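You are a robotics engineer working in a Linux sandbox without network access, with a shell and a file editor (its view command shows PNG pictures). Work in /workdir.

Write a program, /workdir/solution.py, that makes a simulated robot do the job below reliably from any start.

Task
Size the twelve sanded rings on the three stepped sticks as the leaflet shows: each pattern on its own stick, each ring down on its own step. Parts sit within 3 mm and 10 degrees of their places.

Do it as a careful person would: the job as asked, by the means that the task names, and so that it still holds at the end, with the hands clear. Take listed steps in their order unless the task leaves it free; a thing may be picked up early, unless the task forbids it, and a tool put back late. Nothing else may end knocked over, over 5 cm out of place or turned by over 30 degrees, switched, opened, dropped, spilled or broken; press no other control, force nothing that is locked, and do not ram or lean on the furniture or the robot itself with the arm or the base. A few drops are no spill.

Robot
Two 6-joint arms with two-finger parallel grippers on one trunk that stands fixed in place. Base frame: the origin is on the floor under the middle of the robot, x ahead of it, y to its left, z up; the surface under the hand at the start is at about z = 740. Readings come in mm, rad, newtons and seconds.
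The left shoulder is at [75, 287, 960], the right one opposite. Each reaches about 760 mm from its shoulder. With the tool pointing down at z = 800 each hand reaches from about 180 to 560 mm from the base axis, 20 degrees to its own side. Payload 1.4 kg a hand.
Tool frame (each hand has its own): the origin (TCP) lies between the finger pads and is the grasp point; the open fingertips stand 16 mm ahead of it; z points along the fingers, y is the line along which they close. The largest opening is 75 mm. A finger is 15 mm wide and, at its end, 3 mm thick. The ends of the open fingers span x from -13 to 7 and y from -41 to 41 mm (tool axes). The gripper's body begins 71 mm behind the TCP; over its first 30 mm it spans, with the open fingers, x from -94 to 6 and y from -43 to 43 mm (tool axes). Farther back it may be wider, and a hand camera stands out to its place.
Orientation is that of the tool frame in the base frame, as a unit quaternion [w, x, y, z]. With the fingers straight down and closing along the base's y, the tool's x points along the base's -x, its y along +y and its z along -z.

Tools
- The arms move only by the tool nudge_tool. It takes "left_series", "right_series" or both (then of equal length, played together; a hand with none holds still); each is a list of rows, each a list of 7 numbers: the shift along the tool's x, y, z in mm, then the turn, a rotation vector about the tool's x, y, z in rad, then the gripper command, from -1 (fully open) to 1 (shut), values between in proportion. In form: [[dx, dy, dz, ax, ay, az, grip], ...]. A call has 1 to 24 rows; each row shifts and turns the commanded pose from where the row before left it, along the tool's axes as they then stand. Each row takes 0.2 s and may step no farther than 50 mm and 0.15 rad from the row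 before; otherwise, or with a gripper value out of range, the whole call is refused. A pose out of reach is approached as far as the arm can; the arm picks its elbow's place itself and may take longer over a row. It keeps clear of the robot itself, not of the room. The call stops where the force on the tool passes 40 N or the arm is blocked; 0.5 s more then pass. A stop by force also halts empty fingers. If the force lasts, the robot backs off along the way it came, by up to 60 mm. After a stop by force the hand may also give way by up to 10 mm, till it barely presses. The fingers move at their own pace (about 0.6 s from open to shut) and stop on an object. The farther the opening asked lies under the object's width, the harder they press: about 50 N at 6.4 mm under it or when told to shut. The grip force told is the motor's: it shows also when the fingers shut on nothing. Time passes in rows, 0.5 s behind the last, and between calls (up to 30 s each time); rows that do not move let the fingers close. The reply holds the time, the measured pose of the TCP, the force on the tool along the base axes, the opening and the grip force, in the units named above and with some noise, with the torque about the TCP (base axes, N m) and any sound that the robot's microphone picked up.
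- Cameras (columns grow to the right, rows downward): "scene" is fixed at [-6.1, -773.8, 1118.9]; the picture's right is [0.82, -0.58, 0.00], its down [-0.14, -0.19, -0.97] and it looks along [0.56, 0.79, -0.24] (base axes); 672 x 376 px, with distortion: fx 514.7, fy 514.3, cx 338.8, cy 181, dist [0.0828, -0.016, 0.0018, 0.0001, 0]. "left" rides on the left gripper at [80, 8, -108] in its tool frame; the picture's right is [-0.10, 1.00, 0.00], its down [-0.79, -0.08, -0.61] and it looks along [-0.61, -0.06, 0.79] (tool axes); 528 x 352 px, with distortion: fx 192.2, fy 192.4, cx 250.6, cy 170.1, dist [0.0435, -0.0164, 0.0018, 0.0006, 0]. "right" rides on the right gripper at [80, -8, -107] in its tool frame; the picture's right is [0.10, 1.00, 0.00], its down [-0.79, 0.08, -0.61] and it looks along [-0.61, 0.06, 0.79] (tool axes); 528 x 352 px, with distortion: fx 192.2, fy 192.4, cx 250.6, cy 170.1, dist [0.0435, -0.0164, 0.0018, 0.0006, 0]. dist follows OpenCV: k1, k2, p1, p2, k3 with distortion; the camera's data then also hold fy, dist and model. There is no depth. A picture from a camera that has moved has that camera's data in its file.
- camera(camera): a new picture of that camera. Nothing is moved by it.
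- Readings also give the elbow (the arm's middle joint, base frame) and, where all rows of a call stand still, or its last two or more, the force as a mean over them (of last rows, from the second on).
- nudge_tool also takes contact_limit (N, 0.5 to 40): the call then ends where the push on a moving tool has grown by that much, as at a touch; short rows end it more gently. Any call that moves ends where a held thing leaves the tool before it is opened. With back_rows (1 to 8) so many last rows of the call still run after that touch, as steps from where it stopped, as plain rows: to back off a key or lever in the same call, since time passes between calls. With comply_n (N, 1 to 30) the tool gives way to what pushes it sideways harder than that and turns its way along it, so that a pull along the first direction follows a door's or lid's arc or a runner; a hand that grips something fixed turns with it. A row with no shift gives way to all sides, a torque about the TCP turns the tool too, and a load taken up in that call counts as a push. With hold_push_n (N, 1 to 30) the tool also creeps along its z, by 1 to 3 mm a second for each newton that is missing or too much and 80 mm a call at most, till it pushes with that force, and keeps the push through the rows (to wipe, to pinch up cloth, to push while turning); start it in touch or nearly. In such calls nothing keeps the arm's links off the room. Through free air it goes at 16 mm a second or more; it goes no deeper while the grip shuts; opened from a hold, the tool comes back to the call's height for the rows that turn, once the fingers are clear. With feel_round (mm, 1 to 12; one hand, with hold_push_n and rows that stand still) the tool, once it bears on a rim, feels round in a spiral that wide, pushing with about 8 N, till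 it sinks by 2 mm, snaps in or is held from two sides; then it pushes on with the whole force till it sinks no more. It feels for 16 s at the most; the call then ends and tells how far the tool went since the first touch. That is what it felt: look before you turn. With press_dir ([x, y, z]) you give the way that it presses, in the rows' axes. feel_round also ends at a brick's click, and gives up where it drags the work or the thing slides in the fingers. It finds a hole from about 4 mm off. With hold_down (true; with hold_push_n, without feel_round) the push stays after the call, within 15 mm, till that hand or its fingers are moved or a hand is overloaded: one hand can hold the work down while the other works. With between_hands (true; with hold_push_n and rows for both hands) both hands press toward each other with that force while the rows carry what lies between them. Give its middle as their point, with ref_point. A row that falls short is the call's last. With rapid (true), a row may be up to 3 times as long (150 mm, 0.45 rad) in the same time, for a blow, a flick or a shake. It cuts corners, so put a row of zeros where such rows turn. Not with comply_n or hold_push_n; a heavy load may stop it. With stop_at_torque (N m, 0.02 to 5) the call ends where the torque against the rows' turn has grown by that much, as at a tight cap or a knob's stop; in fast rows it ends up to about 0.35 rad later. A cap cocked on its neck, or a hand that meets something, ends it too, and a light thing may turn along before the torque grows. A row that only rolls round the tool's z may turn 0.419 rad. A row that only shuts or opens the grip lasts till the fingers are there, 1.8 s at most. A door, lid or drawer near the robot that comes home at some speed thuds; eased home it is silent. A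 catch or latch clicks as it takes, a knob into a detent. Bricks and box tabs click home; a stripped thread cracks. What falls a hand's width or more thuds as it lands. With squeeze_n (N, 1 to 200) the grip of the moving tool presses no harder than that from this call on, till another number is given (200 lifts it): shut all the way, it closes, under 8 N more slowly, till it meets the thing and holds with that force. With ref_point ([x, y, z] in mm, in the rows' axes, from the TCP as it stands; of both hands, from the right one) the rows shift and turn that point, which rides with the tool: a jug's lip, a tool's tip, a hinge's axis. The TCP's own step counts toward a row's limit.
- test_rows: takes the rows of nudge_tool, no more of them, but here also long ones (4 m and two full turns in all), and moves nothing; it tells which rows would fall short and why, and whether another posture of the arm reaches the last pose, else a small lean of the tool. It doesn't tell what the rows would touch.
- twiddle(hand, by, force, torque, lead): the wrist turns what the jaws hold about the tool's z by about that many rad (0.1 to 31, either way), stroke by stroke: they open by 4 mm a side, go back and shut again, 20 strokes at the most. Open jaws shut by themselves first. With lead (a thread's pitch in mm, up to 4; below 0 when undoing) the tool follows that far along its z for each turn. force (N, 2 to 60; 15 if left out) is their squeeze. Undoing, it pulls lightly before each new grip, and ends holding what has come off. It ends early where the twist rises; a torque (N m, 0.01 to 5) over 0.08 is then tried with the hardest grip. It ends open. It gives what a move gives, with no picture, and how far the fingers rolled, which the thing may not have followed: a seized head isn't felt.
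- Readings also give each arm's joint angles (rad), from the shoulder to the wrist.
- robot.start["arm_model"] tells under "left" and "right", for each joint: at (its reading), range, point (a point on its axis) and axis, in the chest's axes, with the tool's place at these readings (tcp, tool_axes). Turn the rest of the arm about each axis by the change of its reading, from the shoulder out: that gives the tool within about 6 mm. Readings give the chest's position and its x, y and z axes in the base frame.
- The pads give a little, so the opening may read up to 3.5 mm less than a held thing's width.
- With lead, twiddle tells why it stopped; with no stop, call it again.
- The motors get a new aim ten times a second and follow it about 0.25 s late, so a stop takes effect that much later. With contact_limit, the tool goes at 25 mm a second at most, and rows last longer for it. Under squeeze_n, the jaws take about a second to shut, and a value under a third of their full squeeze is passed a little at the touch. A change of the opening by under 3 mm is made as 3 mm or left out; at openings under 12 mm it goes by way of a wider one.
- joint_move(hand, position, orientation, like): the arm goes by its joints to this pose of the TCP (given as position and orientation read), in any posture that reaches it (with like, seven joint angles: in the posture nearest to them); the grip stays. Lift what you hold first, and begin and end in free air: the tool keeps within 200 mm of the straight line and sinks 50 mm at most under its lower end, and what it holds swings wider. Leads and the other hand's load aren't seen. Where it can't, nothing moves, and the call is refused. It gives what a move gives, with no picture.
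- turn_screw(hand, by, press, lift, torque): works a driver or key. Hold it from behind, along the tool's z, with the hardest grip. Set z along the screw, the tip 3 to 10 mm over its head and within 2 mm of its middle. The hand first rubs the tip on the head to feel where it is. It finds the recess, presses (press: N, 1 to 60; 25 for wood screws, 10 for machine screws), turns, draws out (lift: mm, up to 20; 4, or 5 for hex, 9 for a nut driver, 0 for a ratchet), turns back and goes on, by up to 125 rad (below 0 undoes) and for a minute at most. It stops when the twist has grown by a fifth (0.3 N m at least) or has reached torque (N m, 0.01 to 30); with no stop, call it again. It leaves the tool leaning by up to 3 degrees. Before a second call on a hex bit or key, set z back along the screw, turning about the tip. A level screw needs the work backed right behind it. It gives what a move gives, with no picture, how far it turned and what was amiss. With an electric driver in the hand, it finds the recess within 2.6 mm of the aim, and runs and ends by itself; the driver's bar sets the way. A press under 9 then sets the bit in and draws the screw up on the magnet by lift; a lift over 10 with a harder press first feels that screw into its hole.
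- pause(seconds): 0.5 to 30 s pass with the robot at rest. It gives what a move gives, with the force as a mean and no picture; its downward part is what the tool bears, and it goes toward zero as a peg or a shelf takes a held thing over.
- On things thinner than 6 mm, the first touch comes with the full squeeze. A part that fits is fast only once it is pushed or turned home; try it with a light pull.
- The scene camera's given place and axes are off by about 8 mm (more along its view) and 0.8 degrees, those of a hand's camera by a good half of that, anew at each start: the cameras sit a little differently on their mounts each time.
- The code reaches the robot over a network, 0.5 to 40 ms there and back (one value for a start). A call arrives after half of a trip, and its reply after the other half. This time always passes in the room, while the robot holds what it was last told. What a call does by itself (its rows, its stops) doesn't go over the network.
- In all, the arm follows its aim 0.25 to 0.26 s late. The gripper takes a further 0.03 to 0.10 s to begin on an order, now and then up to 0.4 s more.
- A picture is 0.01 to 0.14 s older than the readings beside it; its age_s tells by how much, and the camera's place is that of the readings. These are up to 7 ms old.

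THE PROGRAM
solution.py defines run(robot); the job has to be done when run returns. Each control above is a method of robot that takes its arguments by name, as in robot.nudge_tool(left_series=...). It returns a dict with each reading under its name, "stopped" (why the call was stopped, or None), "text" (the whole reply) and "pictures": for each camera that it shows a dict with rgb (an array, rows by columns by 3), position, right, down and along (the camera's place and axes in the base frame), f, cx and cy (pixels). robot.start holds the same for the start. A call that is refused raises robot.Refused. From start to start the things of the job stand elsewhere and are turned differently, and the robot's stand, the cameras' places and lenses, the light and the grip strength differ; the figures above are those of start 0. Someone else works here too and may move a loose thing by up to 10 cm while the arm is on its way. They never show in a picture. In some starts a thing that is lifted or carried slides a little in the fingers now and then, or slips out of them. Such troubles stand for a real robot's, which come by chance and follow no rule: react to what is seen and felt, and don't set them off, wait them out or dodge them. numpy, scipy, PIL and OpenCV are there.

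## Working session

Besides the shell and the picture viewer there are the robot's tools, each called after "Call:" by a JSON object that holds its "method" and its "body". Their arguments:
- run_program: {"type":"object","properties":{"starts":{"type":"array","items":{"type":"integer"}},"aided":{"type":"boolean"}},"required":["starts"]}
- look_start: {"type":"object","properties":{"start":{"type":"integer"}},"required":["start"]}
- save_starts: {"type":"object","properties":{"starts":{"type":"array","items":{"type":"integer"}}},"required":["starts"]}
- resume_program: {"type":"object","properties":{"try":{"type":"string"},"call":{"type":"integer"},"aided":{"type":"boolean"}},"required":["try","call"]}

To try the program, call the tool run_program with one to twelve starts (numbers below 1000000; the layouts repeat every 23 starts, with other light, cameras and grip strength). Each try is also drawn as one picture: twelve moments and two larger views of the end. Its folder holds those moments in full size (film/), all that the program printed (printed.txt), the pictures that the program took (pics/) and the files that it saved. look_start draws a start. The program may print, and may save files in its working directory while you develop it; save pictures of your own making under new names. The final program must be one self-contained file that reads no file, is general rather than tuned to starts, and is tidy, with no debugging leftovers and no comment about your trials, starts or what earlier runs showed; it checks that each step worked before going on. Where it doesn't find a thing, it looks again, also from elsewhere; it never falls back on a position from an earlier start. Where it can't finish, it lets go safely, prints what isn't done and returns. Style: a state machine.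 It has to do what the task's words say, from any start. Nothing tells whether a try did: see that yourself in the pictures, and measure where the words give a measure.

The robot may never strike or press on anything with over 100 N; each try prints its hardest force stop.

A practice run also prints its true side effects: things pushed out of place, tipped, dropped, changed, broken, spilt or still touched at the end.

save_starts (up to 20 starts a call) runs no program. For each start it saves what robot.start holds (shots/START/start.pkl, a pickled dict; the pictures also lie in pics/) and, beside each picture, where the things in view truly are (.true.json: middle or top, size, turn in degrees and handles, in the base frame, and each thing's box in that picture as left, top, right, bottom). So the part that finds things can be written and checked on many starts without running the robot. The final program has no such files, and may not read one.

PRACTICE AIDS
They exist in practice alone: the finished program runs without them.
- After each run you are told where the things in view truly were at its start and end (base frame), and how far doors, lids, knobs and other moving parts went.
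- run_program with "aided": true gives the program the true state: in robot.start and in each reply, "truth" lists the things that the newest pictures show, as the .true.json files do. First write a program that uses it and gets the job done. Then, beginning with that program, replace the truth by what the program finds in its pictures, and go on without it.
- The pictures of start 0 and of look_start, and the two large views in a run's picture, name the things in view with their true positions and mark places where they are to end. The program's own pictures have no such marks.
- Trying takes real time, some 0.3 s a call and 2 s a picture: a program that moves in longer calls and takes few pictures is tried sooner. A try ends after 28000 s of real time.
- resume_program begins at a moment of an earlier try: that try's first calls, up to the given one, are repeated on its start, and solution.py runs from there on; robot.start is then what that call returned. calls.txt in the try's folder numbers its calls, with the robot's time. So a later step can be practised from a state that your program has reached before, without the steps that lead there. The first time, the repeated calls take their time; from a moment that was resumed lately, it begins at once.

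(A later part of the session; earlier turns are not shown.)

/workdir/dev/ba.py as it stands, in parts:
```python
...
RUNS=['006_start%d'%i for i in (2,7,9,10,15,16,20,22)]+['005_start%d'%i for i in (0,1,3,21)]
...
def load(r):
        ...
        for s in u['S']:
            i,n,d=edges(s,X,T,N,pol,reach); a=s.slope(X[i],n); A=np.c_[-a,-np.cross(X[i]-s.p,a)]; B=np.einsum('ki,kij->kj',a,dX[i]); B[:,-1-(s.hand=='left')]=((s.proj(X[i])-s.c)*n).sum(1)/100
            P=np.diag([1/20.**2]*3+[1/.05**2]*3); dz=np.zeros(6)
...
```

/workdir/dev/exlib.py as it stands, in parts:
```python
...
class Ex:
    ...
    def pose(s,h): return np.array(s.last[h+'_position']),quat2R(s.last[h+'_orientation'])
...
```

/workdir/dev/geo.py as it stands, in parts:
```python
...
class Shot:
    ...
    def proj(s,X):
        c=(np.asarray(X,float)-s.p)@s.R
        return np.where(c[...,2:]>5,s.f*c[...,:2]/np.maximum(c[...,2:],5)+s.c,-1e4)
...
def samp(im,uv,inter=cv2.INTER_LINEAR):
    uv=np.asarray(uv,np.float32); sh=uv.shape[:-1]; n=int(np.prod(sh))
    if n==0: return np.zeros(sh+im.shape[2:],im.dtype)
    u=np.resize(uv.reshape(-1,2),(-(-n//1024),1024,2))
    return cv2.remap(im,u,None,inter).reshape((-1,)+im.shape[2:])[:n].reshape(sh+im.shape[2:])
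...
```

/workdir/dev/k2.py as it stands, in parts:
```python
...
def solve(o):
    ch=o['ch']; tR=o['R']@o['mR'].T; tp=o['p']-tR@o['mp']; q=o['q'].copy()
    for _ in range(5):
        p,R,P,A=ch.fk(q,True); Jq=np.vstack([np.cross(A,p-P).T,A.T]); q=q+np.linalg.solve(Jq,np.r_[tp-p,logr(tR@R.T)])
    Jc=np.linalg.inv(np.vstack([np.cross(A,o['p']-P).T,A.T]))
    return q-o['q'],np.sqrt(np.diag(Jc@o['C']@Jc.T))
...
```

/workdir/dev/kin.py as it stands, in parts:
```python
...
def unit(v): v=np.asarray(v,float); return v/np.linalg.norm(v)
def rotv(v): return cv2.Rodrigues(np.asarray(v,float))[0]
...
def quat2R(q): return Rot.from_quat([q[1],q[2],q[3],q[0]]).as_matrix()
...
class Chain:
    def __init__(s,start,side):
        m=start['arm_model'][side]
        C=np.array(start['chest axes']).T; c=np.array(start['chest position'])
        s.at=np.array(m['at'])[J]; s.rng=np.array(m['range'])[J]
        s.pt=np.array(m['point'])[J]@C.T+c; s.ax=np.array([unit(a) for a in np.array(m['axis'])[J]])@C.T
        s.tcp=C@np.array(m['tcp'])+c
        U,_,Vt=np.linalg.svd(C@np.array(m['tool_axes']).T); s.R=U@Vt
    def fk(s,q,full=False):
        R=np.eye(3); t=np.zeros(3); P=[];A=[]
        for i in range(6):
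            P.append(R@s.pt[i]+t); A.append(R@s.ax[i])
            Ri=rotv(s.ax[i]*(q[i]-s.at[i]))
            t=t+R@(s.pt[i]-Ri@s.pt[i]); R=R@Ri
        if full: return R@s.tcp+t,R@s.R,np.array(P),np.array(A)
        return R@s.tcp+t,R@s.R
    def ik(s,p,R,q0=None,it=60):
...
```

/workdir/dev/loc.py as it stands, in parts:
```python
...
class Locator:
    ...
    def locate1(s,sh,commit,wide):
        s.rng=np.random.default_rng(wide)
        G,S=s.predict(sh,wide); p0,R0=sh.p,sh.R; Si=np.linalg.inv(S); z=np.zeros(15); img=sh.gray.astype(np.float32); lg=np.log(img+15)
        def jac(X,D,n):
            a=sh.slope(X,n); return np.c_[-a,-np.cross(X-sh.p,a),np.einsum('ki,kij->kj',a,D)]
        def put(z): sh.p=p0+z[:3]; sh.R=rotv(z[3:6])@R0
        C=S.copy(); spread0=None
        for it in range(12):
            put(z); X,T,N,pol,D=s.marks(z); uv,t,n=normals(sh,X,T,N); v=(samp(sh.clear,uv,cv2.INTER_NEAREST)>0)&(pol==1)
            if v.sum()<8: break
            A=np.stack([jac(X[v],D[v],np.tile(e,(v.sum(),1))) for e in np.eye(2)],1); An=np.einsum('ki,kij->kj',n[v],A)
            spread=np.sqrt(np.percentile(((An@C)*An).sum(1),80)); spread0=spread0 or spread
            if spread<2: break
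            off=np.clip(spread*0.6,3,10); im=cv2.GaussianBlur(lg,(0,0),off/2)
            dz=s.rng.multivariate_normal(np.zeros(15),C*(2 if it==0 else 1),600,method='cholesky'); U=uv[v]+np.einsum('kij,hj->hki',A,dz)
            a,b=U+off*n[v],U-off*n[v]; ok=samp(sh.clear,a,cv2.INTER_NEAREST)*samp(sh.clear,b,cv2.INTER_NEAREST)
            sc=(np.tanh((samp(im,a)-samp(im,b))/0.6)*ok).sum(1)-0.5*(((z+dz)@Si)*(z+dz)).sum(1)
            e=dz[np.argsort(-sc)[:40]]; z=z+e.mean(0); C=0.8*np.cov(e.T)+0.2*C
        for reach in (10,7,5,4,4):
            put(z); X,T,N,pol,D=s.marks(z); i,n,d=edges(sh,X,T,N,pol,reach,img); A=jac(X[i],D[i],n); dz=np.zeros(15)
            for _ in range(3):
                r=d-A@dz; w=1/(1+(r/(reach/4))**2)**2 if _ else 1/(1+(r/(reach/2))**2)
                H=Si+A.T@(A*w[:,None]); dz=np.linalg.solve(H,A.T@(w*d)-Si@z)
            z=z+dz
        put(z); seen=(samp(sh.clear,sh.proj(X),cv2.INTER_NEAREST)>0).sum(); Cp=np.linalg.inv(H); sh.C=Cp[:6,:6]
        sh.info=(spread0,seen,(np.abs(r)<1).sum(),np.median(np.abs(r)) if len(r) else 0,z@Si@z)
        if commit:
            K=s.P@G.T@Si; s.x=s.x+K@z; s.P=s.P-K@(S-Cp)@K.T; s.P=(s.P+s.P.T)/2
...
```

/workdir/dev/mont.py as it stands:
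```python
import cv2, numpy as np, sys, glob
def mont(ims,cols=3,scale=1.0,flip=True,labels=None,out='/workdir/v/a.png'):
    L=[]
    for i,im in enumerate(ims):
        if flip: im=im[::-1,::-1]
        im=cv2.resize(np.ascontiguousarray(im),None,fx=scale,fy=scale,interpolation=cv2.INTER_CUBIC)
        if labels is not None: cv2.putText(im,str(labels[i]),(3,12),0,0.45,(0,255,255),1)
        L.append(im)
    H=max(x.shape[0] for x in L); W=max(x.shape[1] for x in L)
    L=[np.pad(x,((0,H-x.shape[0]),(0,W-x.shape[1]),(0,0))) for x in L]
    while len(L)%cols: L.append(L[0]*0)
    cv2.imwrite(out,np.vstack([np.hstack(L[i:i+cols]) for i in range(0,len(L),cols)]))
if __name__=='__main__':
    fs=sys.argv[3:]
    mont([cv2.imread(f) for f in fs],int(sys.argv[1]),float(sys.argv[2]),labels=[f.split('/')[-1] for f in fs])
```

```bash
cd /workdir/dev
cat > k6.py <<'E'
from loc import *
from ba import RUNS
rows=[]
for r in RUNS:
    L=pickle.load(open(f'../runs/{r}/log.pkl','rb')); st=L[0][2]
    for h in ('left','right'):
        ch=Chain(st,h); p=np.array(st[h+'_position']); R=quat2R(st[h+'_orientation']); q=np.array(st[h+'_joint angles'])[J]; qc=q; X=[]
        for n,k,o in L[1:]:
            if n!='nudge_tool' or h+'_series' not in k: continue
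            tr=[qc]
            for row in k[h+'_series']:
                p=p+R@row[:3]; R=R@rotv(row[3:6]); qc,e=ch.ik(p,R,qc); tr.append(qc)
            q1=np.array(o[h+'_joint angles'])[J]; tr=np.array(tr); sl=np.zeros(6)
            for a,b in zip(tr,tr[1:]): sl=np.clip(sl+(b-a)/0.03,-1,1)
            _,Rr,P,A=ch.fk(q1,True); com=p+R@[0,0,-90]; pts=[(P[1]+P[2])/2,(P[2]+P[3])/2,P[4],com]; ms=[1.3,1.2,0.7,0.9]; first=[1,2,3,5]
            tau=np.array([sum(m*A[j]@np.cross(x-P[j],[0,0,-9.81e-3]) for x,m,f in zip(pts,ms,first) if f>=j) for j in range(6)])
            if e<1 and q1[2]>0.55: X.append((sl,tau,(q1-qc)*1e3))
        X=np.array(X); s=r+' '+h[0]
        for j in range(6):
            x=X[np.abs(X[:,0,j])>0.95]; A=np.c_[np.ones(len(x)),x[:,0,j]]
            if r[:3]=='005' and j in(1,2,3): A=np.c_[A,x[:,1,j]-x[:,1,j].mean(),(x[:,1,j]-x[:,1,j].mean())*x[:,0,j]]
            c=np.linalg.lstsq(A,x[:,2,j],rcond=None)[0]; s+=' | '+' '.join('%.0f'%v for v in c)+' s%.1f'%np.std(x[:,2,j]-A@c)
        print(s,X[:,1].mean(0)[1:4] if r=='005_start0' else '')
E
python3 k6.py
```

```text
006_start2 l | -69 28 s60.9 | -83 -8 s62.5 | 91 8 s81.5 | -32 -0 s34.9 | -10 6 s15.5 | -25 13 s30.5 
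006_start2 r | -67 26 s61.0 | -78 -11 s61.8 | 98 8 s78.1 | -32 3 s33.9 | -5 5 s15.9 | -23 15 s31.9 
006_start7 l | -68 27 s62.3 | -85 -10 s66.4 | 104 1 s89.2 | -37 -3 s42.4 | -11 3 s16.0 | -24 13 s34.9 
006_start7 r | -69 27 s61.8 | -80 -9 s65.3 | 99 11 s85.3 | -34 4 s38.1 | -10 4 s17.3 | -25 16 s28.6 
006_start9 l | -66 26 s59.9 | -87 -2 s58.4 | 98 11 s77.5 | -30 -3 s35.6 | -7 7 s16.6 | -24 13 s29.9 
006_start9 r | -73 39 s52.3 | -81 -9 s64.3 | 92 6 s85.9 | -34 -1 s38.8 | -9 4 s16.6 | -31 19 s27.5 
006_start10 l | -66 27 s59.0 | -83 -11 s65.6 | 91 3 s84.7 | -31 -3 s36.4 | -9 3 s16.3 | -22 14 s30.9 
006_start10 r | -66 25 s57.4 | -89 -2 s60.0 | 98 12 s80.7 | -30 -3 s37.0 | -6 4 s16.2 | -23 13 s29.2 
006_start15 l | -72 40 s53.2 | -85 -10 s66.7 | 94 4 s85.7 | -34 -3 s37.1 | -10 7 s19.1 | -30 19 s29.0 
006_start15 r | -69 29 s61.0 | -80 -9 s64.6 | 89 7 s85.3 | -33 -1 s36.9 | -9 4 s17.8 | -24 17 s32.2 
006_start16 l | -63 29 s59.9 | -90 -1 s59.7 | 101 13 s85.2 | -29 -0 s37.6 | -5 6 s16.4 | -21 13 s30.5 
006_start16 r | -68 28 s60.6 | -81 -11 s63.3 | 92 3 s83.7 | -33 -0 s37.7 | -9 6 s18.7 | -23 14 s32.5 
006_start20 l | -67 27 s57.0 | -86 -3 s57.0 | 101 8 s82.0 | -36 -4 s40.8 | -11 4 s15.7 | -25 16 s28.4 
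006_start20 r | -66 27 s59.0 | -88 -5 s57.4 | 89 -2 s82.5 | -32 -3 s37.1 | -8 6 s15.7 | -24 15 s29.6 
006_start22 l | -70 38 s51.2 | -79 -9 s61.2 | 94 2 s83.4 | -34 -3 s38.1 | -9 4 s16.5 | -27 18 s27.6 
006_start22 r | -68 27 s60.8 | -88 -2 s57.8 | 90 3 s80.9 | -31 -1 s37.7 | -8 2 s16.8 | -23 15 s31.7 
005_start0 l | 0 -2 s2.5 | 1 -16 -0 -2 s3.9 | 3 -14 0 -4 s5.5 | -1 -12 -1 -4 s4.2 | -0 -10 s2.6 | 0 -6 s2.8 [9.49 5.68 0.6 ]
005_start0 r | 1 -3 s3.2 | -1 -16 0 -2 s3.8 | 7 -11 4 0 s8.1 | -2 -12 -1 -2 s7.2 | 1 -8 s2.2 | 0 -5 s3.3 [9.95 5.82 0.6 ]
005_start1 l | -1 -4 s2.6 | -2 -14 -1 -1 s4.3 | 4 -12 6 -2 s6.8 | -3 -13 -7 5 s6.4 | -2 -7 s3.5 | 0 -6 s3.8 
005_start1 r | 1 -4 s2.2 | 5 -18 1 -1 s4.1 | -1 -10 3 -5 s7.5 | 0 -12 -1 -5 s5.7 | -0 -11 s2.6 | -0 -8 s2.1 
005_start3 l | -1 -5 s2.3 | -2 -15 -0 -1 s4.8 | 4 -9 6 -1 s7.2 | -2 -11 2 0 s6.5 | -1 -9 s2.1 | 0 -6 s3.3 
005_start3 r | 0 -5 s3.5 | 3 -16 1 -1 s6.9 | 1 -7 -7 17 s17.2 | 2 -10 5 10 s7.6 | 1 -9 s3.3 | 2 -7 s4.3 
005_start21 l | 1 -5 s3.0 | 2 -15 0 -1 s3.4 | 4 -9 -3 -3 s6.8 | -2 -10 3 -2 s5.2 | 4 -9 s3.2 | 0 -9 s3.9 
005_start21 r | 1 -4 s2.7 | 1 -16 0 -1 s2.6 | 3 -10 -3 1 s3.9 | -3 -11 0 -2 s4.2 | -0 -8 s3.0 | -1 -9 s3.5 
```

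```bash
cd /workdir/dev; cat > t7.py <<'E'
import json,glob,numpy as np,cv2
from mont import mont
ims=[]; names={}
for i in range(23):
    T={}
    for f in glob.glob(f'../shots/{i}/pics/*.true.json')+glob.glob(f'../shots/{i}/*.true.json'):
        d=json.load(open(f)); d=d if isinstance(d,list) else d.get('things',d)
        for t in d: T[t['name']+str(t.get('centre',t.get('top')))]=t
    im=np.full((250,420,3),255,np.uint8); P=lambda x,y:(int(210-y*0.4),int(250-(x-200)*0.4))
    for t in T.values():
        c=t.get('centre',t.get('top')); n=t['name']
        col=(255,0,0) if 'plain' in n else (0,0,0) if 'bead' in n else (0,160,0) if 'turq' in n else (0,0,255)
        if col==(0,0,255): names.setdefault(n,[]).append((i,c,t['size'])); cv2.rectangle(im,P(c[0]-t['size'][0]/2,c[1]-t['size'][1]/2),P(c[0]+t['size'][0]/2,c[1]+t['size'][1]/2),col)
        else: cv2.circle(im,P(*c[:2]),int(t['size'][1]*0.2),col,2)
    for y in (300,-300): cv2.circle(im,P(60,y),int(655*.4),(200,200,200))
    cv2.rectangle(im,(0,0),(419,249),(0,0,0)); cv2.putText(im,str(i),(5,15),0,0.5,(0,0,0)); ims.append(im)
mont(ims,4,1,False)
for n,v in names.items(): print(n,len(v),v[:2])
E
python3 t7.py
```

```text
emery drum 14 [(2, [462.0, -495.0, 774.0], [53.0, 53.0, 20.0]), (3, [462.0, -445.0, 774.0], [53.0, 53.0, 20.0])]
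brass thumb nut 16 [(2, [557.0, -410.0, 748.0], [23.0, 23.0, 16.0]), (2, [557.0, -468.0, 748.0], [23.0, 23.0, 16.0])]
steel flange 11 [(2, [462.0, -555.0, 765.0], [33.0, 33.0, 10.0]), (3, [462.0, -505.0, 765.0], [33.0, 33.0, 10.0])]
hard felt wheel 6 [(3, [462.0, -570.0, 772.0], [47.0, 47.0, 14.0]), (6, [462.0, -570.0, 772.0], [47.0, 47.0, 14.0])]
black capacitor 5 [(3, [557.0, -480.0, 756.0], [40.0, 26.0, 32.0]), (6, [557.0, -480.0, 756.0], [40.0, 26.0, 32.0])]
```

View /workdir/v/a.png

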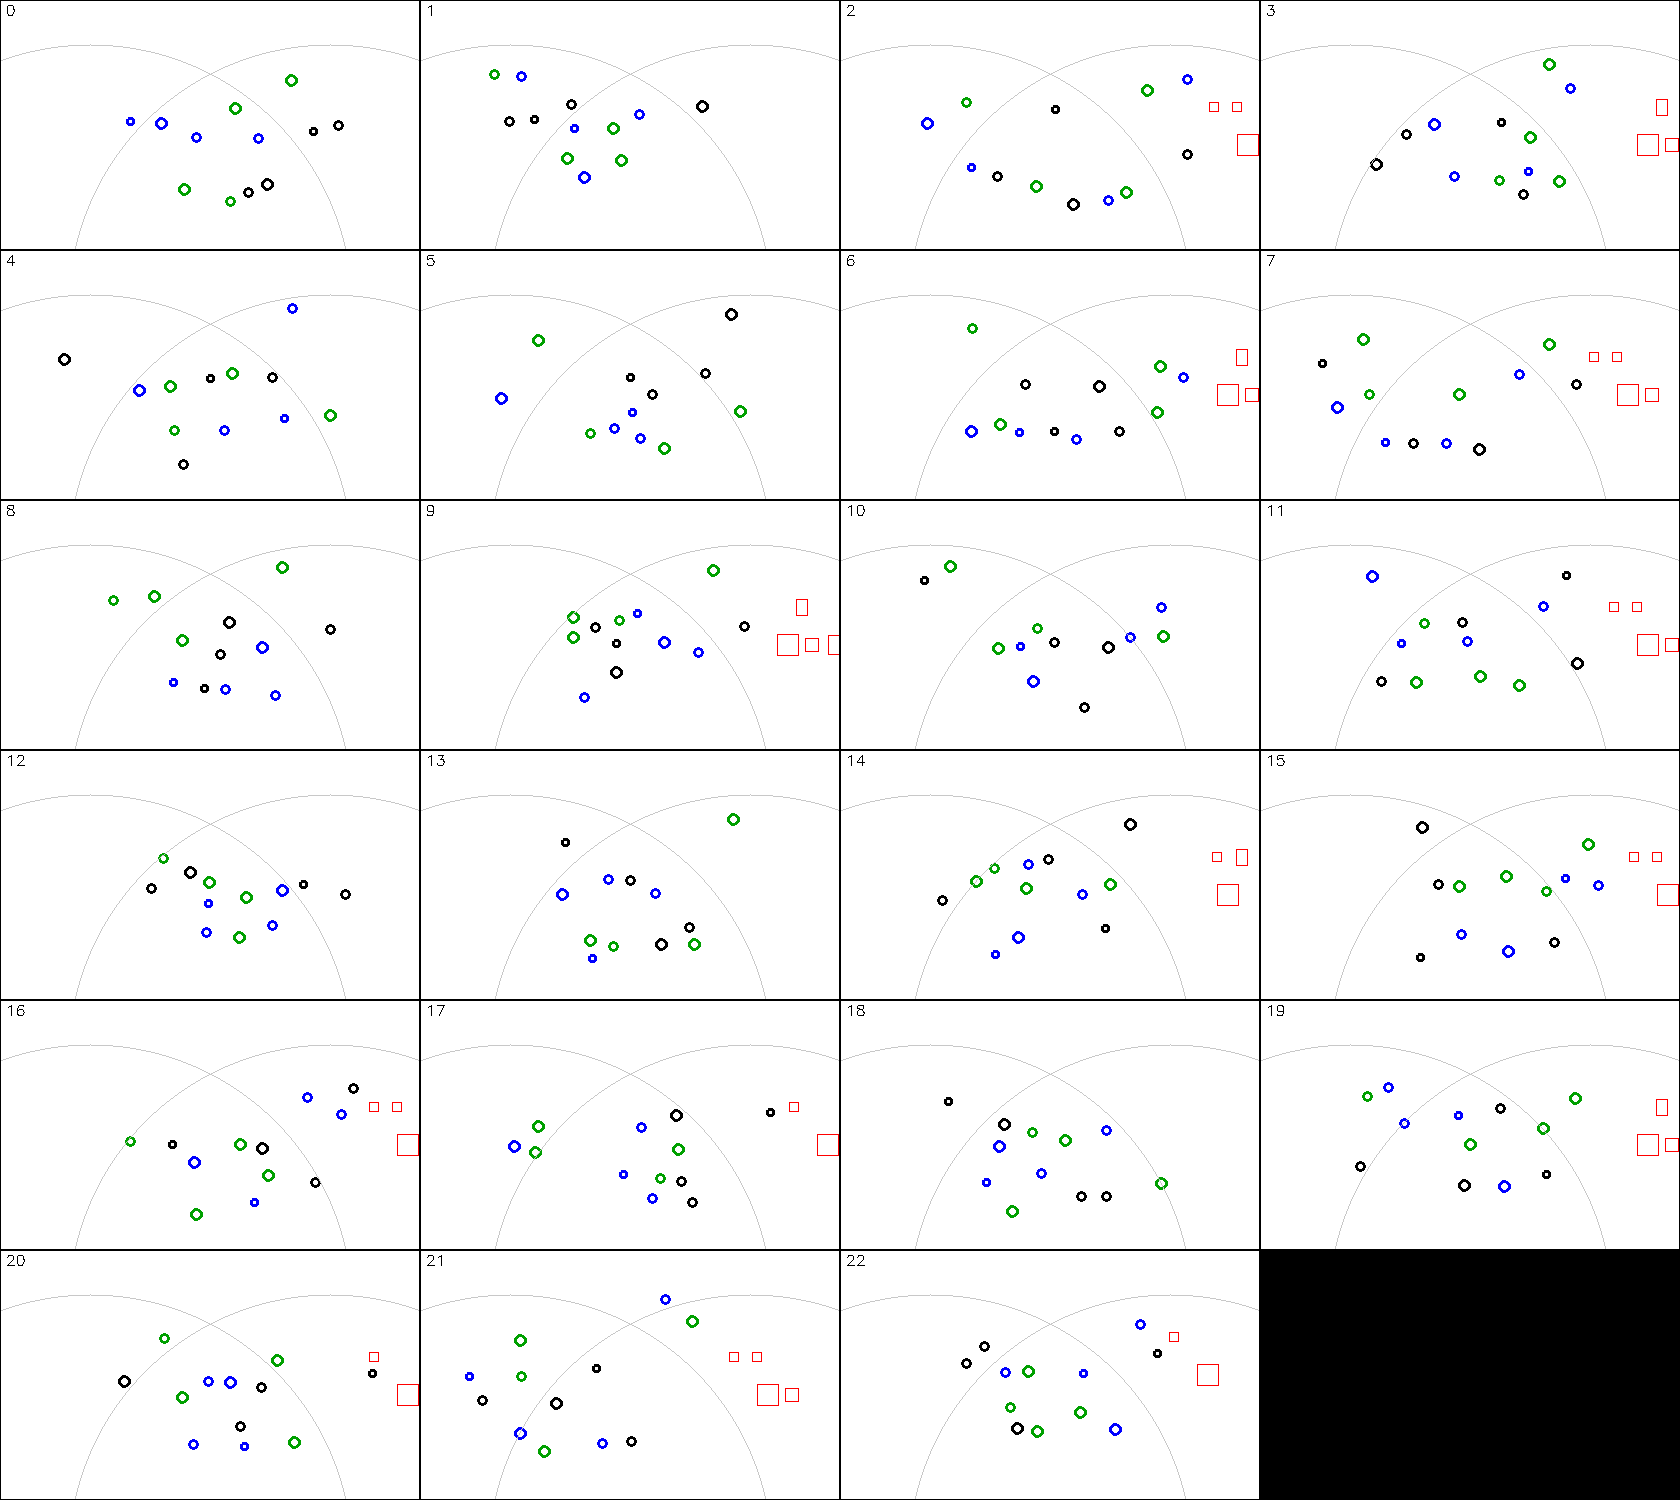

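```bash
cd /workdir/dev
cat > t9.py <<'E'
from ba import *
from mont import mont
rng=np.random.default_rng(1); C={'plain':[],'bead':[],'turq':[]}
for r in RUNS:
    u=load(r)
    for s in u['S']:
        if s.fit[0]<0.5*s.fit[1] or s.fit[0]<60: continue
        for t in u['T'].values():
            c=np.array(t['centre']); d=np.linalg.norm(c-s.p); zc=unit(c-s.p); xc=unit(np.cross(zc,UP)); yc=np.cross(zc,xc)
            U,V=np.meshgrid(np.arange(-20,20,0.42),np.arange(-19,19,0.42)); uv=s.proj(c+U[...,None]*xc+V[...,None]*yc)
            if samp(s.clear,uv,0).min()==0 or d>300: continue
            im=samp(s.rgb,uv,cv2.INTER_CUBIC)[...,::-1]; im=np.clip(im*(230/np.percentile(im,99.5)),0,255).astype(np.uint8)
            rel=(t['yaw']-90-np.degrees(np.arctan2(-zc[1],-zc[0]))+180)%360-180
            cv2.putText(im,'%d %d'%(d,np.degrees(np.arcsin(-zc[2])))+(' %d'%rel if 'turq' in t['name'] else ''),(1,9),0,0.33,(0,255,0))
            C[[k for k in C if k in t['name']][0]].append((d,im))
ims=[]
for k,v in C.items():
    n=68 if k!='turq' else 119; ims+=[x[1] for x in sorted([v[i] for i in rng.choice(len(v),n,replace=False)],key=lambda x:x[0])]
mont(ims,17,1,False)
E
python3 t9.py
```

```text
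(no output)
```

View /workdir/v/a.png

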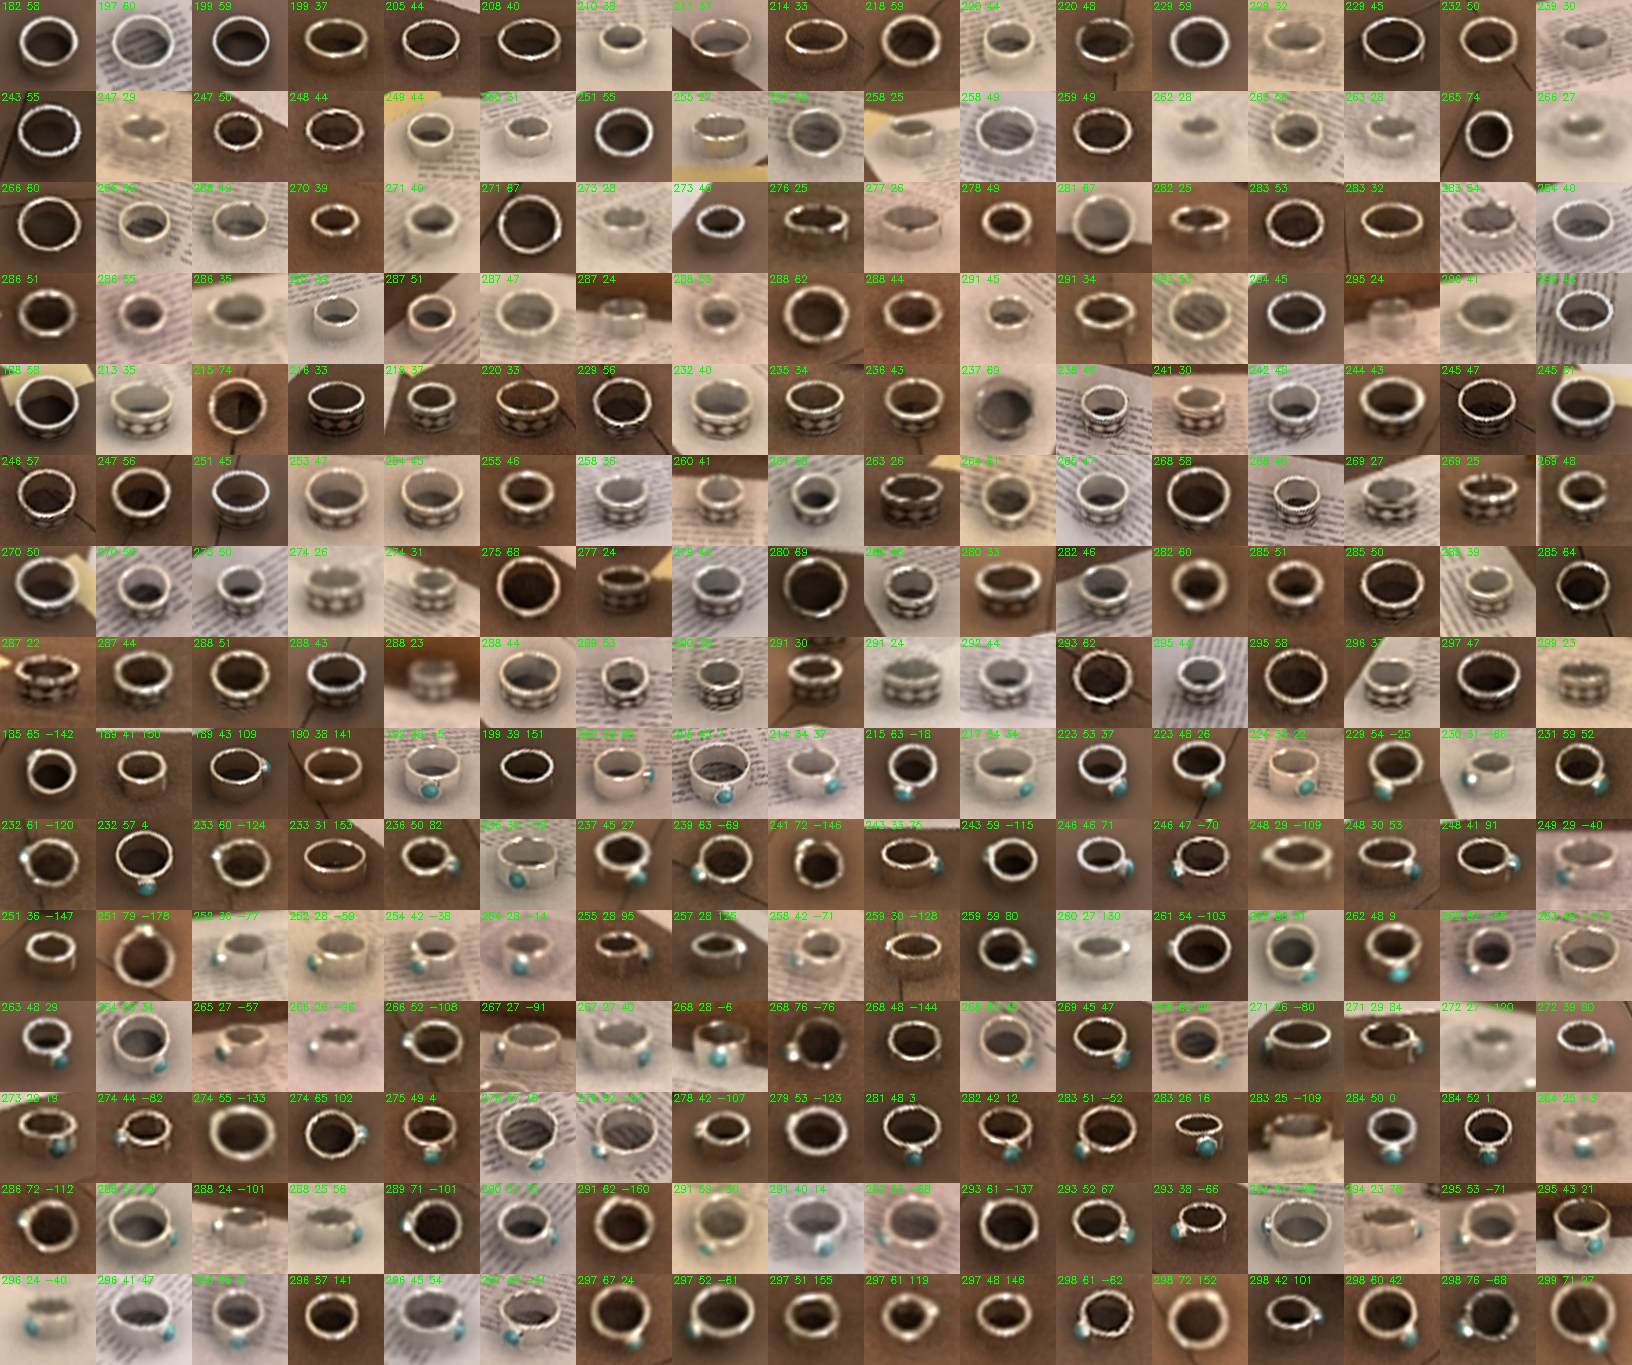

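```bash
mkdir -p /workdir/src; cd /workdir/src
cat > a_core.py <<'E'
import cv2
import numpy as np
from scipy.linalg import block_diag
from scipy.spatial.transform import Rotation

# Lengths are in mm and angles in rad. Heights count from the bench top; the stand's frame has
# its origin under the middle stick, x away from the robot and y to the left.
BENCH = 740.0
UP = np.array([0.0, 0.0, 1.0])
STAND = (-53, 37, -135, 135)
STAND_TOP = 26.0
STICK_Y = {"plain": 85.0, "beaded": 0.0, "stone": -85.0}
SEATS = (32.0, 50.0, 68.0, 86.0)
TIP = 132.0
DIAMETERS = (25.0, 23.0, 21.0, 19.0)
HEIGHTS = {"plain": 9.5, "beaded": 12.3, "stone": 10.9}
WALL = 1.2
LEAFLET_LEAN = 0.523

# Outline of a finger as its camera sees it: tool x, distance outside the pad, tool z.
FINGER = np.array([[-50.4, 2.4, -34.9], [-16.7, 0.1, 2.1], [-4.8, 0.3, 16.4], [5.4, 0.25, 16.0],
                   [6.2, 2.6, 16.0], [6.4, 7.4, -11.7], [6.6, 23.1, -49.4]])


# ------------------------------------------------------------------------------------ geometry

def unit(v):
    return np.asarray(v, float) / np.linalg.norm(v)


def wrap(angle):
    return (angle + np.pi) % (2 * np.pi) - np.pi


def turn(vector):
    return cv2.Rodrigues(np.asarray(vector, float))[0]


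def turn_of(R):
    return Rotation.from_matrix(R).as_rotvec()


def radial(angle):
    return np.stack([np.cos(angle), np.sin(angle), 0 * angle], -1)


def bearing(v):
    return np.arctan2(v[..., 1], v[..., 0])


def attitude(heading, tilt):
    """Tool axes with the fingers leaning forward from straight down and closing level."""
    return turn(heading * UP) @ turn([0, -tilt, 0]) @ np.diag([-1.0, 1.0, -1.0])


def placed(points, place):
    """Points of a thing that stands on the bench at (x, y, yaw), in the base frame."""
    return np.asarray(points, float) @ turn(place[2] * UP).T + [place[0], place[1], BENCH]


def within(points, place):
    """The reverse of placed."""
    return (np.asarray(points, float) - [place[0], place[1], BENCH]) @ turn(place[2] * UP)


class Chain:
    """The six moving joints of an arm."""

    JOINTS = [0, 1, 3, 4, 5, 6]

    def __init__(self, start, side):
        model, chest = start["arm_model"][side], np.array(start["chest axes"])
        self.zero, self.limits, points, axes = (
            np.array(model[key], float)[self.JOINTS] for key in ("at", "range", "point", "axis"))
        self.points = points @ chest + start["chest position"]
        self.axes = np.array([unit(axis @ chest) for axis in axes])
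        self.tcp = np.array(model["tcp"]) @ chest + start["chest position"]
        self.R = Rotation.from_matrix((np.array(model["tool_axes"]) @ chest).T).as_matrix()

    def forward(self, q):
        """The tool's place and axes, and how each joint shifts and turns it."""
        R, shift, points, axes = np.eye(3), np.zeros(3), [], []
        for point, axis, angle in zip(self.points, self.axes, q - self.zero):
            points.append(R @ point + shift)
            axes.append(R @ axis)
            R = R @ turn(axis * angle)
            shift = points[-1] - R @ point
        p = R @ self.tcp + shift
        return p, R @ self.R, np.hstack([np.cross(axes, p - np.array(points)), axes]).T


# ------------------------------------------------------------------------------------ pictures

def sample(image, uv, how=cv2.INTER_LINEAR):
    """The image's values at an array of (column, row) pairs."""
    count = uv.size // 2
    grid = np.zeros((count // 1024 + 1, 1024, 2), np.float32)
    grid.reshape(-1, 2)[:count] = uv.reshape(-1, 2)
    values = cv2.remap(image, grid, None, how)
    return values.reshape((-1,) + image.shape[2:])[:count].reshape(uv.shape[:-1] + image.shape[2:])


class Shot:
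    """A hand camera's picture, undistorted and doubled in size, with the camera's pose p, R."""

    def __init__(self, picture):
        rows, columns = picture["rgb"].shape[:2]
        lens = np.array([[picture["f"], 0, picture["cx"]], [0, picture["fy"], picture["cy"]], [0, 0, 1]])
        self.f, self.middle = 2 * picture["f"], 2 * lens[:2, 2]
        ideal = np.array([[self.f, 0, self.middle[0]], [0, self.f, self.middle[1]], [0, 0, 1]])
        u, v = cv2.initUndistortRectifyMap(lens, np.array(picture["dist"], float), None, ideal,
                                           (2 * columns, 2 * rows), cv2.CV_32FC1)
        self.rgb = cv2.remap(picture["rgb"], u, v, cv2.INTER_CUBIC, borderMode=cv2.BORDER_REPLICATE)
        self.gray = cv2.cvtColor(self.rgb, cv2.COLOR_RGB2GRAY).astype(np.float32) + 15
        self.clear = ((u > 1) & (u < columns - 2) & (v > 1) & (v < rows - 2)).astype(np.uint8)
        self.p = np.array(picture["position"], float)
        axes = np.array([picture["right"], picture["down"], picture["along"]]).T
        self.R = Rotation.from_matrix(axes).as_matrix()

    def project(self, points):
        seen = (points - self.p) @ self.R
        return np.where(seen[..., 2:] > 5, self.f * seen[..., :2] / np.maximum(seen[..., 2:], 5) + self.middle, -1e4)

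    def shows(self, uv):
        return sample(self.clear, uv, cv2.INTER_NEAREST) > 0

    def slope(self, points, across):
        """Pixels that each point moves along its picture direction, per mm along the base axes."""
        seen = (points - self.p) @ self.R
        depth = np.maximum(seen[:, 2:], 5)
        return self.f / depth * np.hstack([across, -(across * seen[:, :2]).sum(1, keepdims=True) / depth]) @ self.R.T

    def normals(self, points, along, bright):
        """Where edge points appear, and the picture direction across each toward its bright side."""
        uv = self.project(points)
        across = (self.project(points + 0.2 * along) - uv)[:, ::-1] * [1, -1]
        across *= np.sign(((self.project(points + 0.2 * bright) - uv) * across).sum(1, keepdims=True))
        return uv, across / (np.linalg.norm(across, axis=1, keepdims=True) + 1e-9)

    def edges(self, points, along, bright, reach):
        """Which edge points are found within reach pixels, their normals and how far off they are."""
        uv, across = self.normals(points, along, bright)
        steps = np.arange(-reach - 3, reach + 4.0)
        probes = (uv[:, None, None] + steps[:, None, None] * across[:, None, None]
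                  + np.array([[-2], [0], [2]]) * (across[:, ::-1] * [1, -1])[:, None, None])
        level, clear = sample(self.gray, probes).mean(2), self.shows(probes).all(2)
        rise = (level[:, 4:] + level[:, 3:-1] - level[:, 1:-3] - level[:, :-4]) / 2
        before, at, after = rise[:, :-2], rise[:, 1:-1], rise[:, 2:]
        contrast = at / (level[:, 3:-3] + 1)
        peak = (at > before) & (at >= after) & (contrast > 0.12) & clear[:, 6:] & clear[:, :-6]
        merit = peak * np.tanh(contrast / 0.5) * np.exp(-0.5 * (steps[3:-3] / reach) ** 2)
        found = np.flatnonzero(peak.any(1) & clear[:, reach + 3])
        best = found, merit[found].argmax(1)
        fraction = 0.5 * (before[best] - after[best]) / (before[best] - 2 * at[best] + after[best])
        return found, across[found], best[1] - reach + fraction

    def hide(self, points):
        """Masks the convex hull of these points."""
        hull = cv2.convexHull(self.project(points).round().astype(np.int32))
        cv2.fillConvexPoly(self.clear, hull, 0)
        cv2.polylines(self.clear, [hull], True, 0, 6)


# ---------------------------------------------------------------------------------- localising

def outline(corners, counts, trim, face=UP, inside=1):
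    """Points on a polygon's sides as (place, direction, bright side); inside is -1 if it is dark."""
    corners, marks = np.array(corners, float), []
    for a, b, count in zip(corners, np.roll(corners, -1, 0), counts):
        along, length = unit(b - a), np.linalg.norm(b - a)
        bright = np.cross(face, along)
        bright *= inside * np.sign(bright @ (corners.mean(0) - a))
        spots = np.linspace(trim, length - trim, count) if count > 1 else [length / 2]
        marks += [(a + spot * along, along, bright) for spot in spots]
    return np.array(marks)


def rectangle(x0, x1, y0, y1, z=0.0):
    return np.array([[x0, y0, z], [x1, y0, z], [x1, y1, z], [x0, y1, z]], float)


def stand_marks():
    """The edges of the paper strip and of the three labels."""
    labels = [outline(rectangle(-48.6, -31.4, y - 32.3, y + 32.3, STAND_TOP), (3, 7, 3, 7), 4)
              for y in STICK_Y.values()]
    return np.vstack([outline(rectangle(-207.9, -72.4, -230.2, 230.2, 0.4), (8, 24, 8, 24), 28)] + labels)


def leaflet_marks():
    """The edges of the leaflet and of the stands that are printed on it."""
    sheet = np.array([[0, -1, 0], [np.sin(LEAFLET_LEAN), 0, np.cos(LEAFLET_LEAN)]])
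    face = np.cross(*sheet)
    large = np.array([[-78.6, 80.4], [42.9, 62.4], [44.2, 51.3], [28.7, 33.9], [-93.2, 51.9], [-94.5, 62.6]])
    small = np.array([[-86.5, 198.7], [-5.0, 186.6], [-5.1, 179.2], [-14.1, 167.3], [-95.7, 179.4], [-96.3, 186.5]])
    panels = ([-100.9, 12.5], [0, 0], [100.9, 0], [201.8, 0], [-100.9, -132.3])
    return np.vstack([outline(rectangle(-210.5, 210.5, 3.2, 306.4)[:, :2] @ sheet, (12,) * 4, 8, face),
                      outline(rectangle(57.5, 194.7, 46.5, 92.6)[:, :2] @ sheet, (8, 4) * 2, 5, face, -1),
                      outline(large @ sheet, (8, 1, 2) * 2, 4, face, -1)]
                     + [outline((small + at) @ sheet, (4, 1, 1) * 2, 4, face, -1) for at in panels])


class Locator:
    """Kalman filter for the places of the stand and the leaflet and for the errors of each arm.

    An arm's errors are an offset, a gain and a play at each joint, a shift and a turn of its
    base, and a shift and a turn of its tool.
    """

    ERRORS = np.r_[np.array([8, 6, 4, 45, 28, 38, 1, 3, 3, 4, 9, 3, 2.5, 1, 0.5, 0.5, 1.5, 1]) / 1000,
                   4, 5, 3, 0.004, 0.013, 0.002, 1.5, 1.5, 1.5, 0.007, 0.007, 0.004]
    POSTURE = np.array([0.4, 0.5, 1.6, 0.4, 1.57, 0.0])
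    SIDES = {"left": slice(6, 36), "right": slice(36, 66)}

    def __init__(self):
        self.marks = [stand_marks(), leaflet_marks()]
        self.known = []
        self.state = np.zeros(66)
        self.spread = np.diag(np.r_[25, 25, 0.08, 10, 10, 0.05, self.ERRORS, self.ERRORS] ** 2)
        self.random = np.random.default_rng(0)

    @property
    def stand(self):
        return self.state[0:3]

    @property
    def leaflet(self):
        return self.state[3:6]

    def true_joints(self, arm, q, slack):
        offset, gain, play = self.state[self.SIDES[arm.side]][:18].reshape(3, 6)
        return q + offset + gain * (q - self.POSTURE) + play * slack

    def tool(self, arm, q, slack):
        """Where the tool truly is at these joint readings, as Chain.forward tells it."""
        errors = self.state[self.SIDES[arm.side]]
        p, R, motion = arm.chain.forward(self.true_joints(arm, q, slack))
        lean, base = turn(errors[21:24]), arm.chain.points[0]
        p = base + lean @ (p + R @ errors[24:27] - base) + errors[18:21] - arm.home_motion @ errors[:6]
        return p, lean @ R @ turn(errors[27:]), motion

    def expect(self, arm, shot, doubt):
        """Sets the shot's pose from the readings.

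        Returns how that pose and the two places depend on the state, and their covariance.
        """
        p, R, motion = self.tool(arm, arm.q, arm.slack)
        shot.p, shot.R = p + R @ arm.mount[0], R @ arm.mount[1]

        def lever(v):
            return np.block([[np.eye(3), np.cross(np.eye(3), v).T], [np.zeros((3, 3)), np.eye(3)]])

        to_camera, link = lever(shot.p - p), np.zeros((12, 66))
        link[6:, :6] = np.eye(6)
        link[:6, self.SIDES[arm.side]] = to_camera @ np.hstack([
            motion - np.vstack([arm.home_motion, np.zeros((3, 6))]), motion * (arm.q - self.POSTURE),
            motion * arm.slack, lever(p - arm.chain.points[0]), block_diag(R, R)])
        jitter = doubt * np.hstack([to_camera @ motion * 0.0012, np.diag([0.3] * 3 + [0.001] * 3)])
        return link, link @ self.spread @ link.T + block_diag(jitter @ jitter.T, np.zeros((6, 6)))

    def search(self, thing, shots, middle, span, step):
        """Tries a grid of places for a thing's outline; keeps the best and returns its contrast."""
        shifts = np.stack(np.meshgrid(*[np.arange(-s, s + 1, step) for s in span], [0]), -1).reshape(-1, 1, 3)
        images = [cv2.GaussianBlur(np.log(shot.gray), (0, 0), 2.5) for shot in shots]
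        best = (-1, None)
        for yaw in np.arange(-0.28, 0.3, 0.04):
            points, _, bright = self.marks[thing].transpose(1, 0, 2)
            sides = [placed(points + side * step * bright, (*middle, yaw)) + shifts for side in (1, -1)]
            merit = np.mean([self.contrast(shot, image, *map(shot.project, sides)).mean(1)
                             for shot, image in zip(shots, images)], 0)
            if merit.max() > best[0]:
                best = merit.max(), np.r_[middle + shifts[merit.argmax(), 0, :2], yaw]
        self.state[3 * thing:3 * thing + 3] = best[1]
        return best[0]

    @staticmethod
    def contrast(shot, image, bright, dark):
        return np.tanh((sample(image, bright) - sample(image, dark)) / 0.6) * (shot.shows(bright) & shot.shows(dark))

    def locate(self, arm, shot):
        """Fits the shot's pose to the known outlines and learns from it; False if they don't fit."""
        for doubt in (1, 3, 8):
            link, prior = self.expect(arm, shot, doubt)
            change, posterior, matched, visible = self.fit(shot, prior)
            if matched >= max(20, 0.45 * visible) and change @ np.linalg.solve(prior, change) < 40:
                gain = self.spread @ link.T @ np.linalg.inv(prior)
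                self.state += gain @ change
                self.spread -= gain @ (prior - posterior) @ gain.T
                self.spread = (self.spread + self.spread.T) / 2
                return True
        self.expect(arm, shot, 1)
        return False

    def fit(self, shot, prior):
        """The change of the pose and the places that best explains the picture's edges."""
        p, R, stiffness = shot.p, shot.R, np.linalg.inv(prior)

        def model(change):
            shot.p, shot.R = p + change[:3], turn(change[3:6]) @ R
            parts = []
            for thing in self.known:
                place = (self.state[:6] + change[6:])[3 * thing:3 * thing + 3]
                marks = self.marks[thing] @ turn(place[2] * UP).T
                moves = np.zeros((len(marks), 3, 12))
                moves[:, :2, 6 + 3 * thing:8 + 3 * thing] = np.eye(2)
                moves[:, :, 8 + 3 * thing] = np.cross(UP, marks[:, 0])
                points = marks[:, 0] + [place[0], place[1], BENCH]
                moves[:, :, :3] = -np.eye(3)
                moves[:, :, 3:6] = np.cross((points - shot.p)[:, None], np.eye(3)).transpose(0, 2, 1)
                parts.append((points, marks[:, 1], marks[:, 2], moves))
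            return [np.concatenate(column) for column in zip(*parts)]

        def flow(points, moves, across):
            return np.einsum("ki,kij->kj", shot.slope(points, across), moves)

        # While the outlines may be many pixels off, narrow them down by drawing guesses.
        change, cloud = np.zeros(12), 2 * prior
        for _ in range(14):
            points, along, bright, moves = model(change)
            uv, across = shot.normals(points, along, bright)
            near = (np.abs(uv - shot.middle) < 1.3 * shot.middle).all(1)
            points, moves, uv, across = points[near], moves[near], uv[near], across[near]
            drift = flow(points, moves, across)
            blur = np.sqrt(np.percentile((drift @ cloud * drift).sum(1), 80)) if near.any() else 0
            if blur < 3:
                break
            gap = np.clip(0.6 * blur, 3, 12)
            guesses = self.random.multivariate_normal(np.zeros(12), cloud, 600, method="cholesky")
            moved = uv + np.stack([guesses @ flow(points, moves, 0 * uv + axis).T for axis in np.eye(2)], -1)
            image = cv2.GaussianBlur(np.log(shot.gray), (0, 0), gap / 2)
            merit = self.contrast(shot, image, moved + gap * across, moved - gap * across).sum(1)
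            merit -= 0.5 * ((change + guesses) @ stiffness * (change + guesses)).sum(1)
            elite = guesses[np.argsort(-merit)[:40]]
            change, cloud = change + elite.mean(0), 0.8 * np.cov(elite.T) + 0.2 * cloud

        for reach in (9, 6, 4, 4):
            points, along, bright, moves = model(change)
            found, across, off = shot.edges(points, along, bright, reach)
            drift, step = flow(points[found], moves[found], across), np.zeros(12)
            for scale in (reach, reach / 2, reach / 3):
                weighted = drift.T / (1 + ((off - drift @ step) / scale) ** 2) ** 2
                information = stiffness + weighted @ drift
                step = np.linalg.solve(information, weighted @ off - stiffness @ change)
            change = change + step
        visible = shot.shows(shot.project(model(change)[0])).sum()
        return change, np.linalg.inv(information), (np.abs(off - drift @ step) < 1.2).sum(), visible
E
cat > ../dev/common.py <<'E'
import sys,pickle; sys.path.insert(0,'/workdir/src')
from a_core import *
np.set_printoptions(precision=2,suppress=True,linewidth=170)
RUNS=['006_start%d'%i for i in (2,7,9,10,15,16,20,22)]+['005_start%d'%i for i in (0,1,3,21)]
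def show(ims,cols=3,scale=1.0):
    from mont import mont
    mont(ims,cols,scale,False)
def upright(shot,pts=(),cols=((0,0,255),(255,0,0),(0,200,0),(0,255,255))):
    im=shot.rgb[...,::-1].copy()
    for P,c in zip(pts,cols):
        for u in shot.project(np.reshape(P,(-1,3))): cv2.circle(im,(int(round(u[0])),int(round(u[1]))),2,c,-1)
    return im[::-1,::-1].copy()
E
```

```text
(no output)
```

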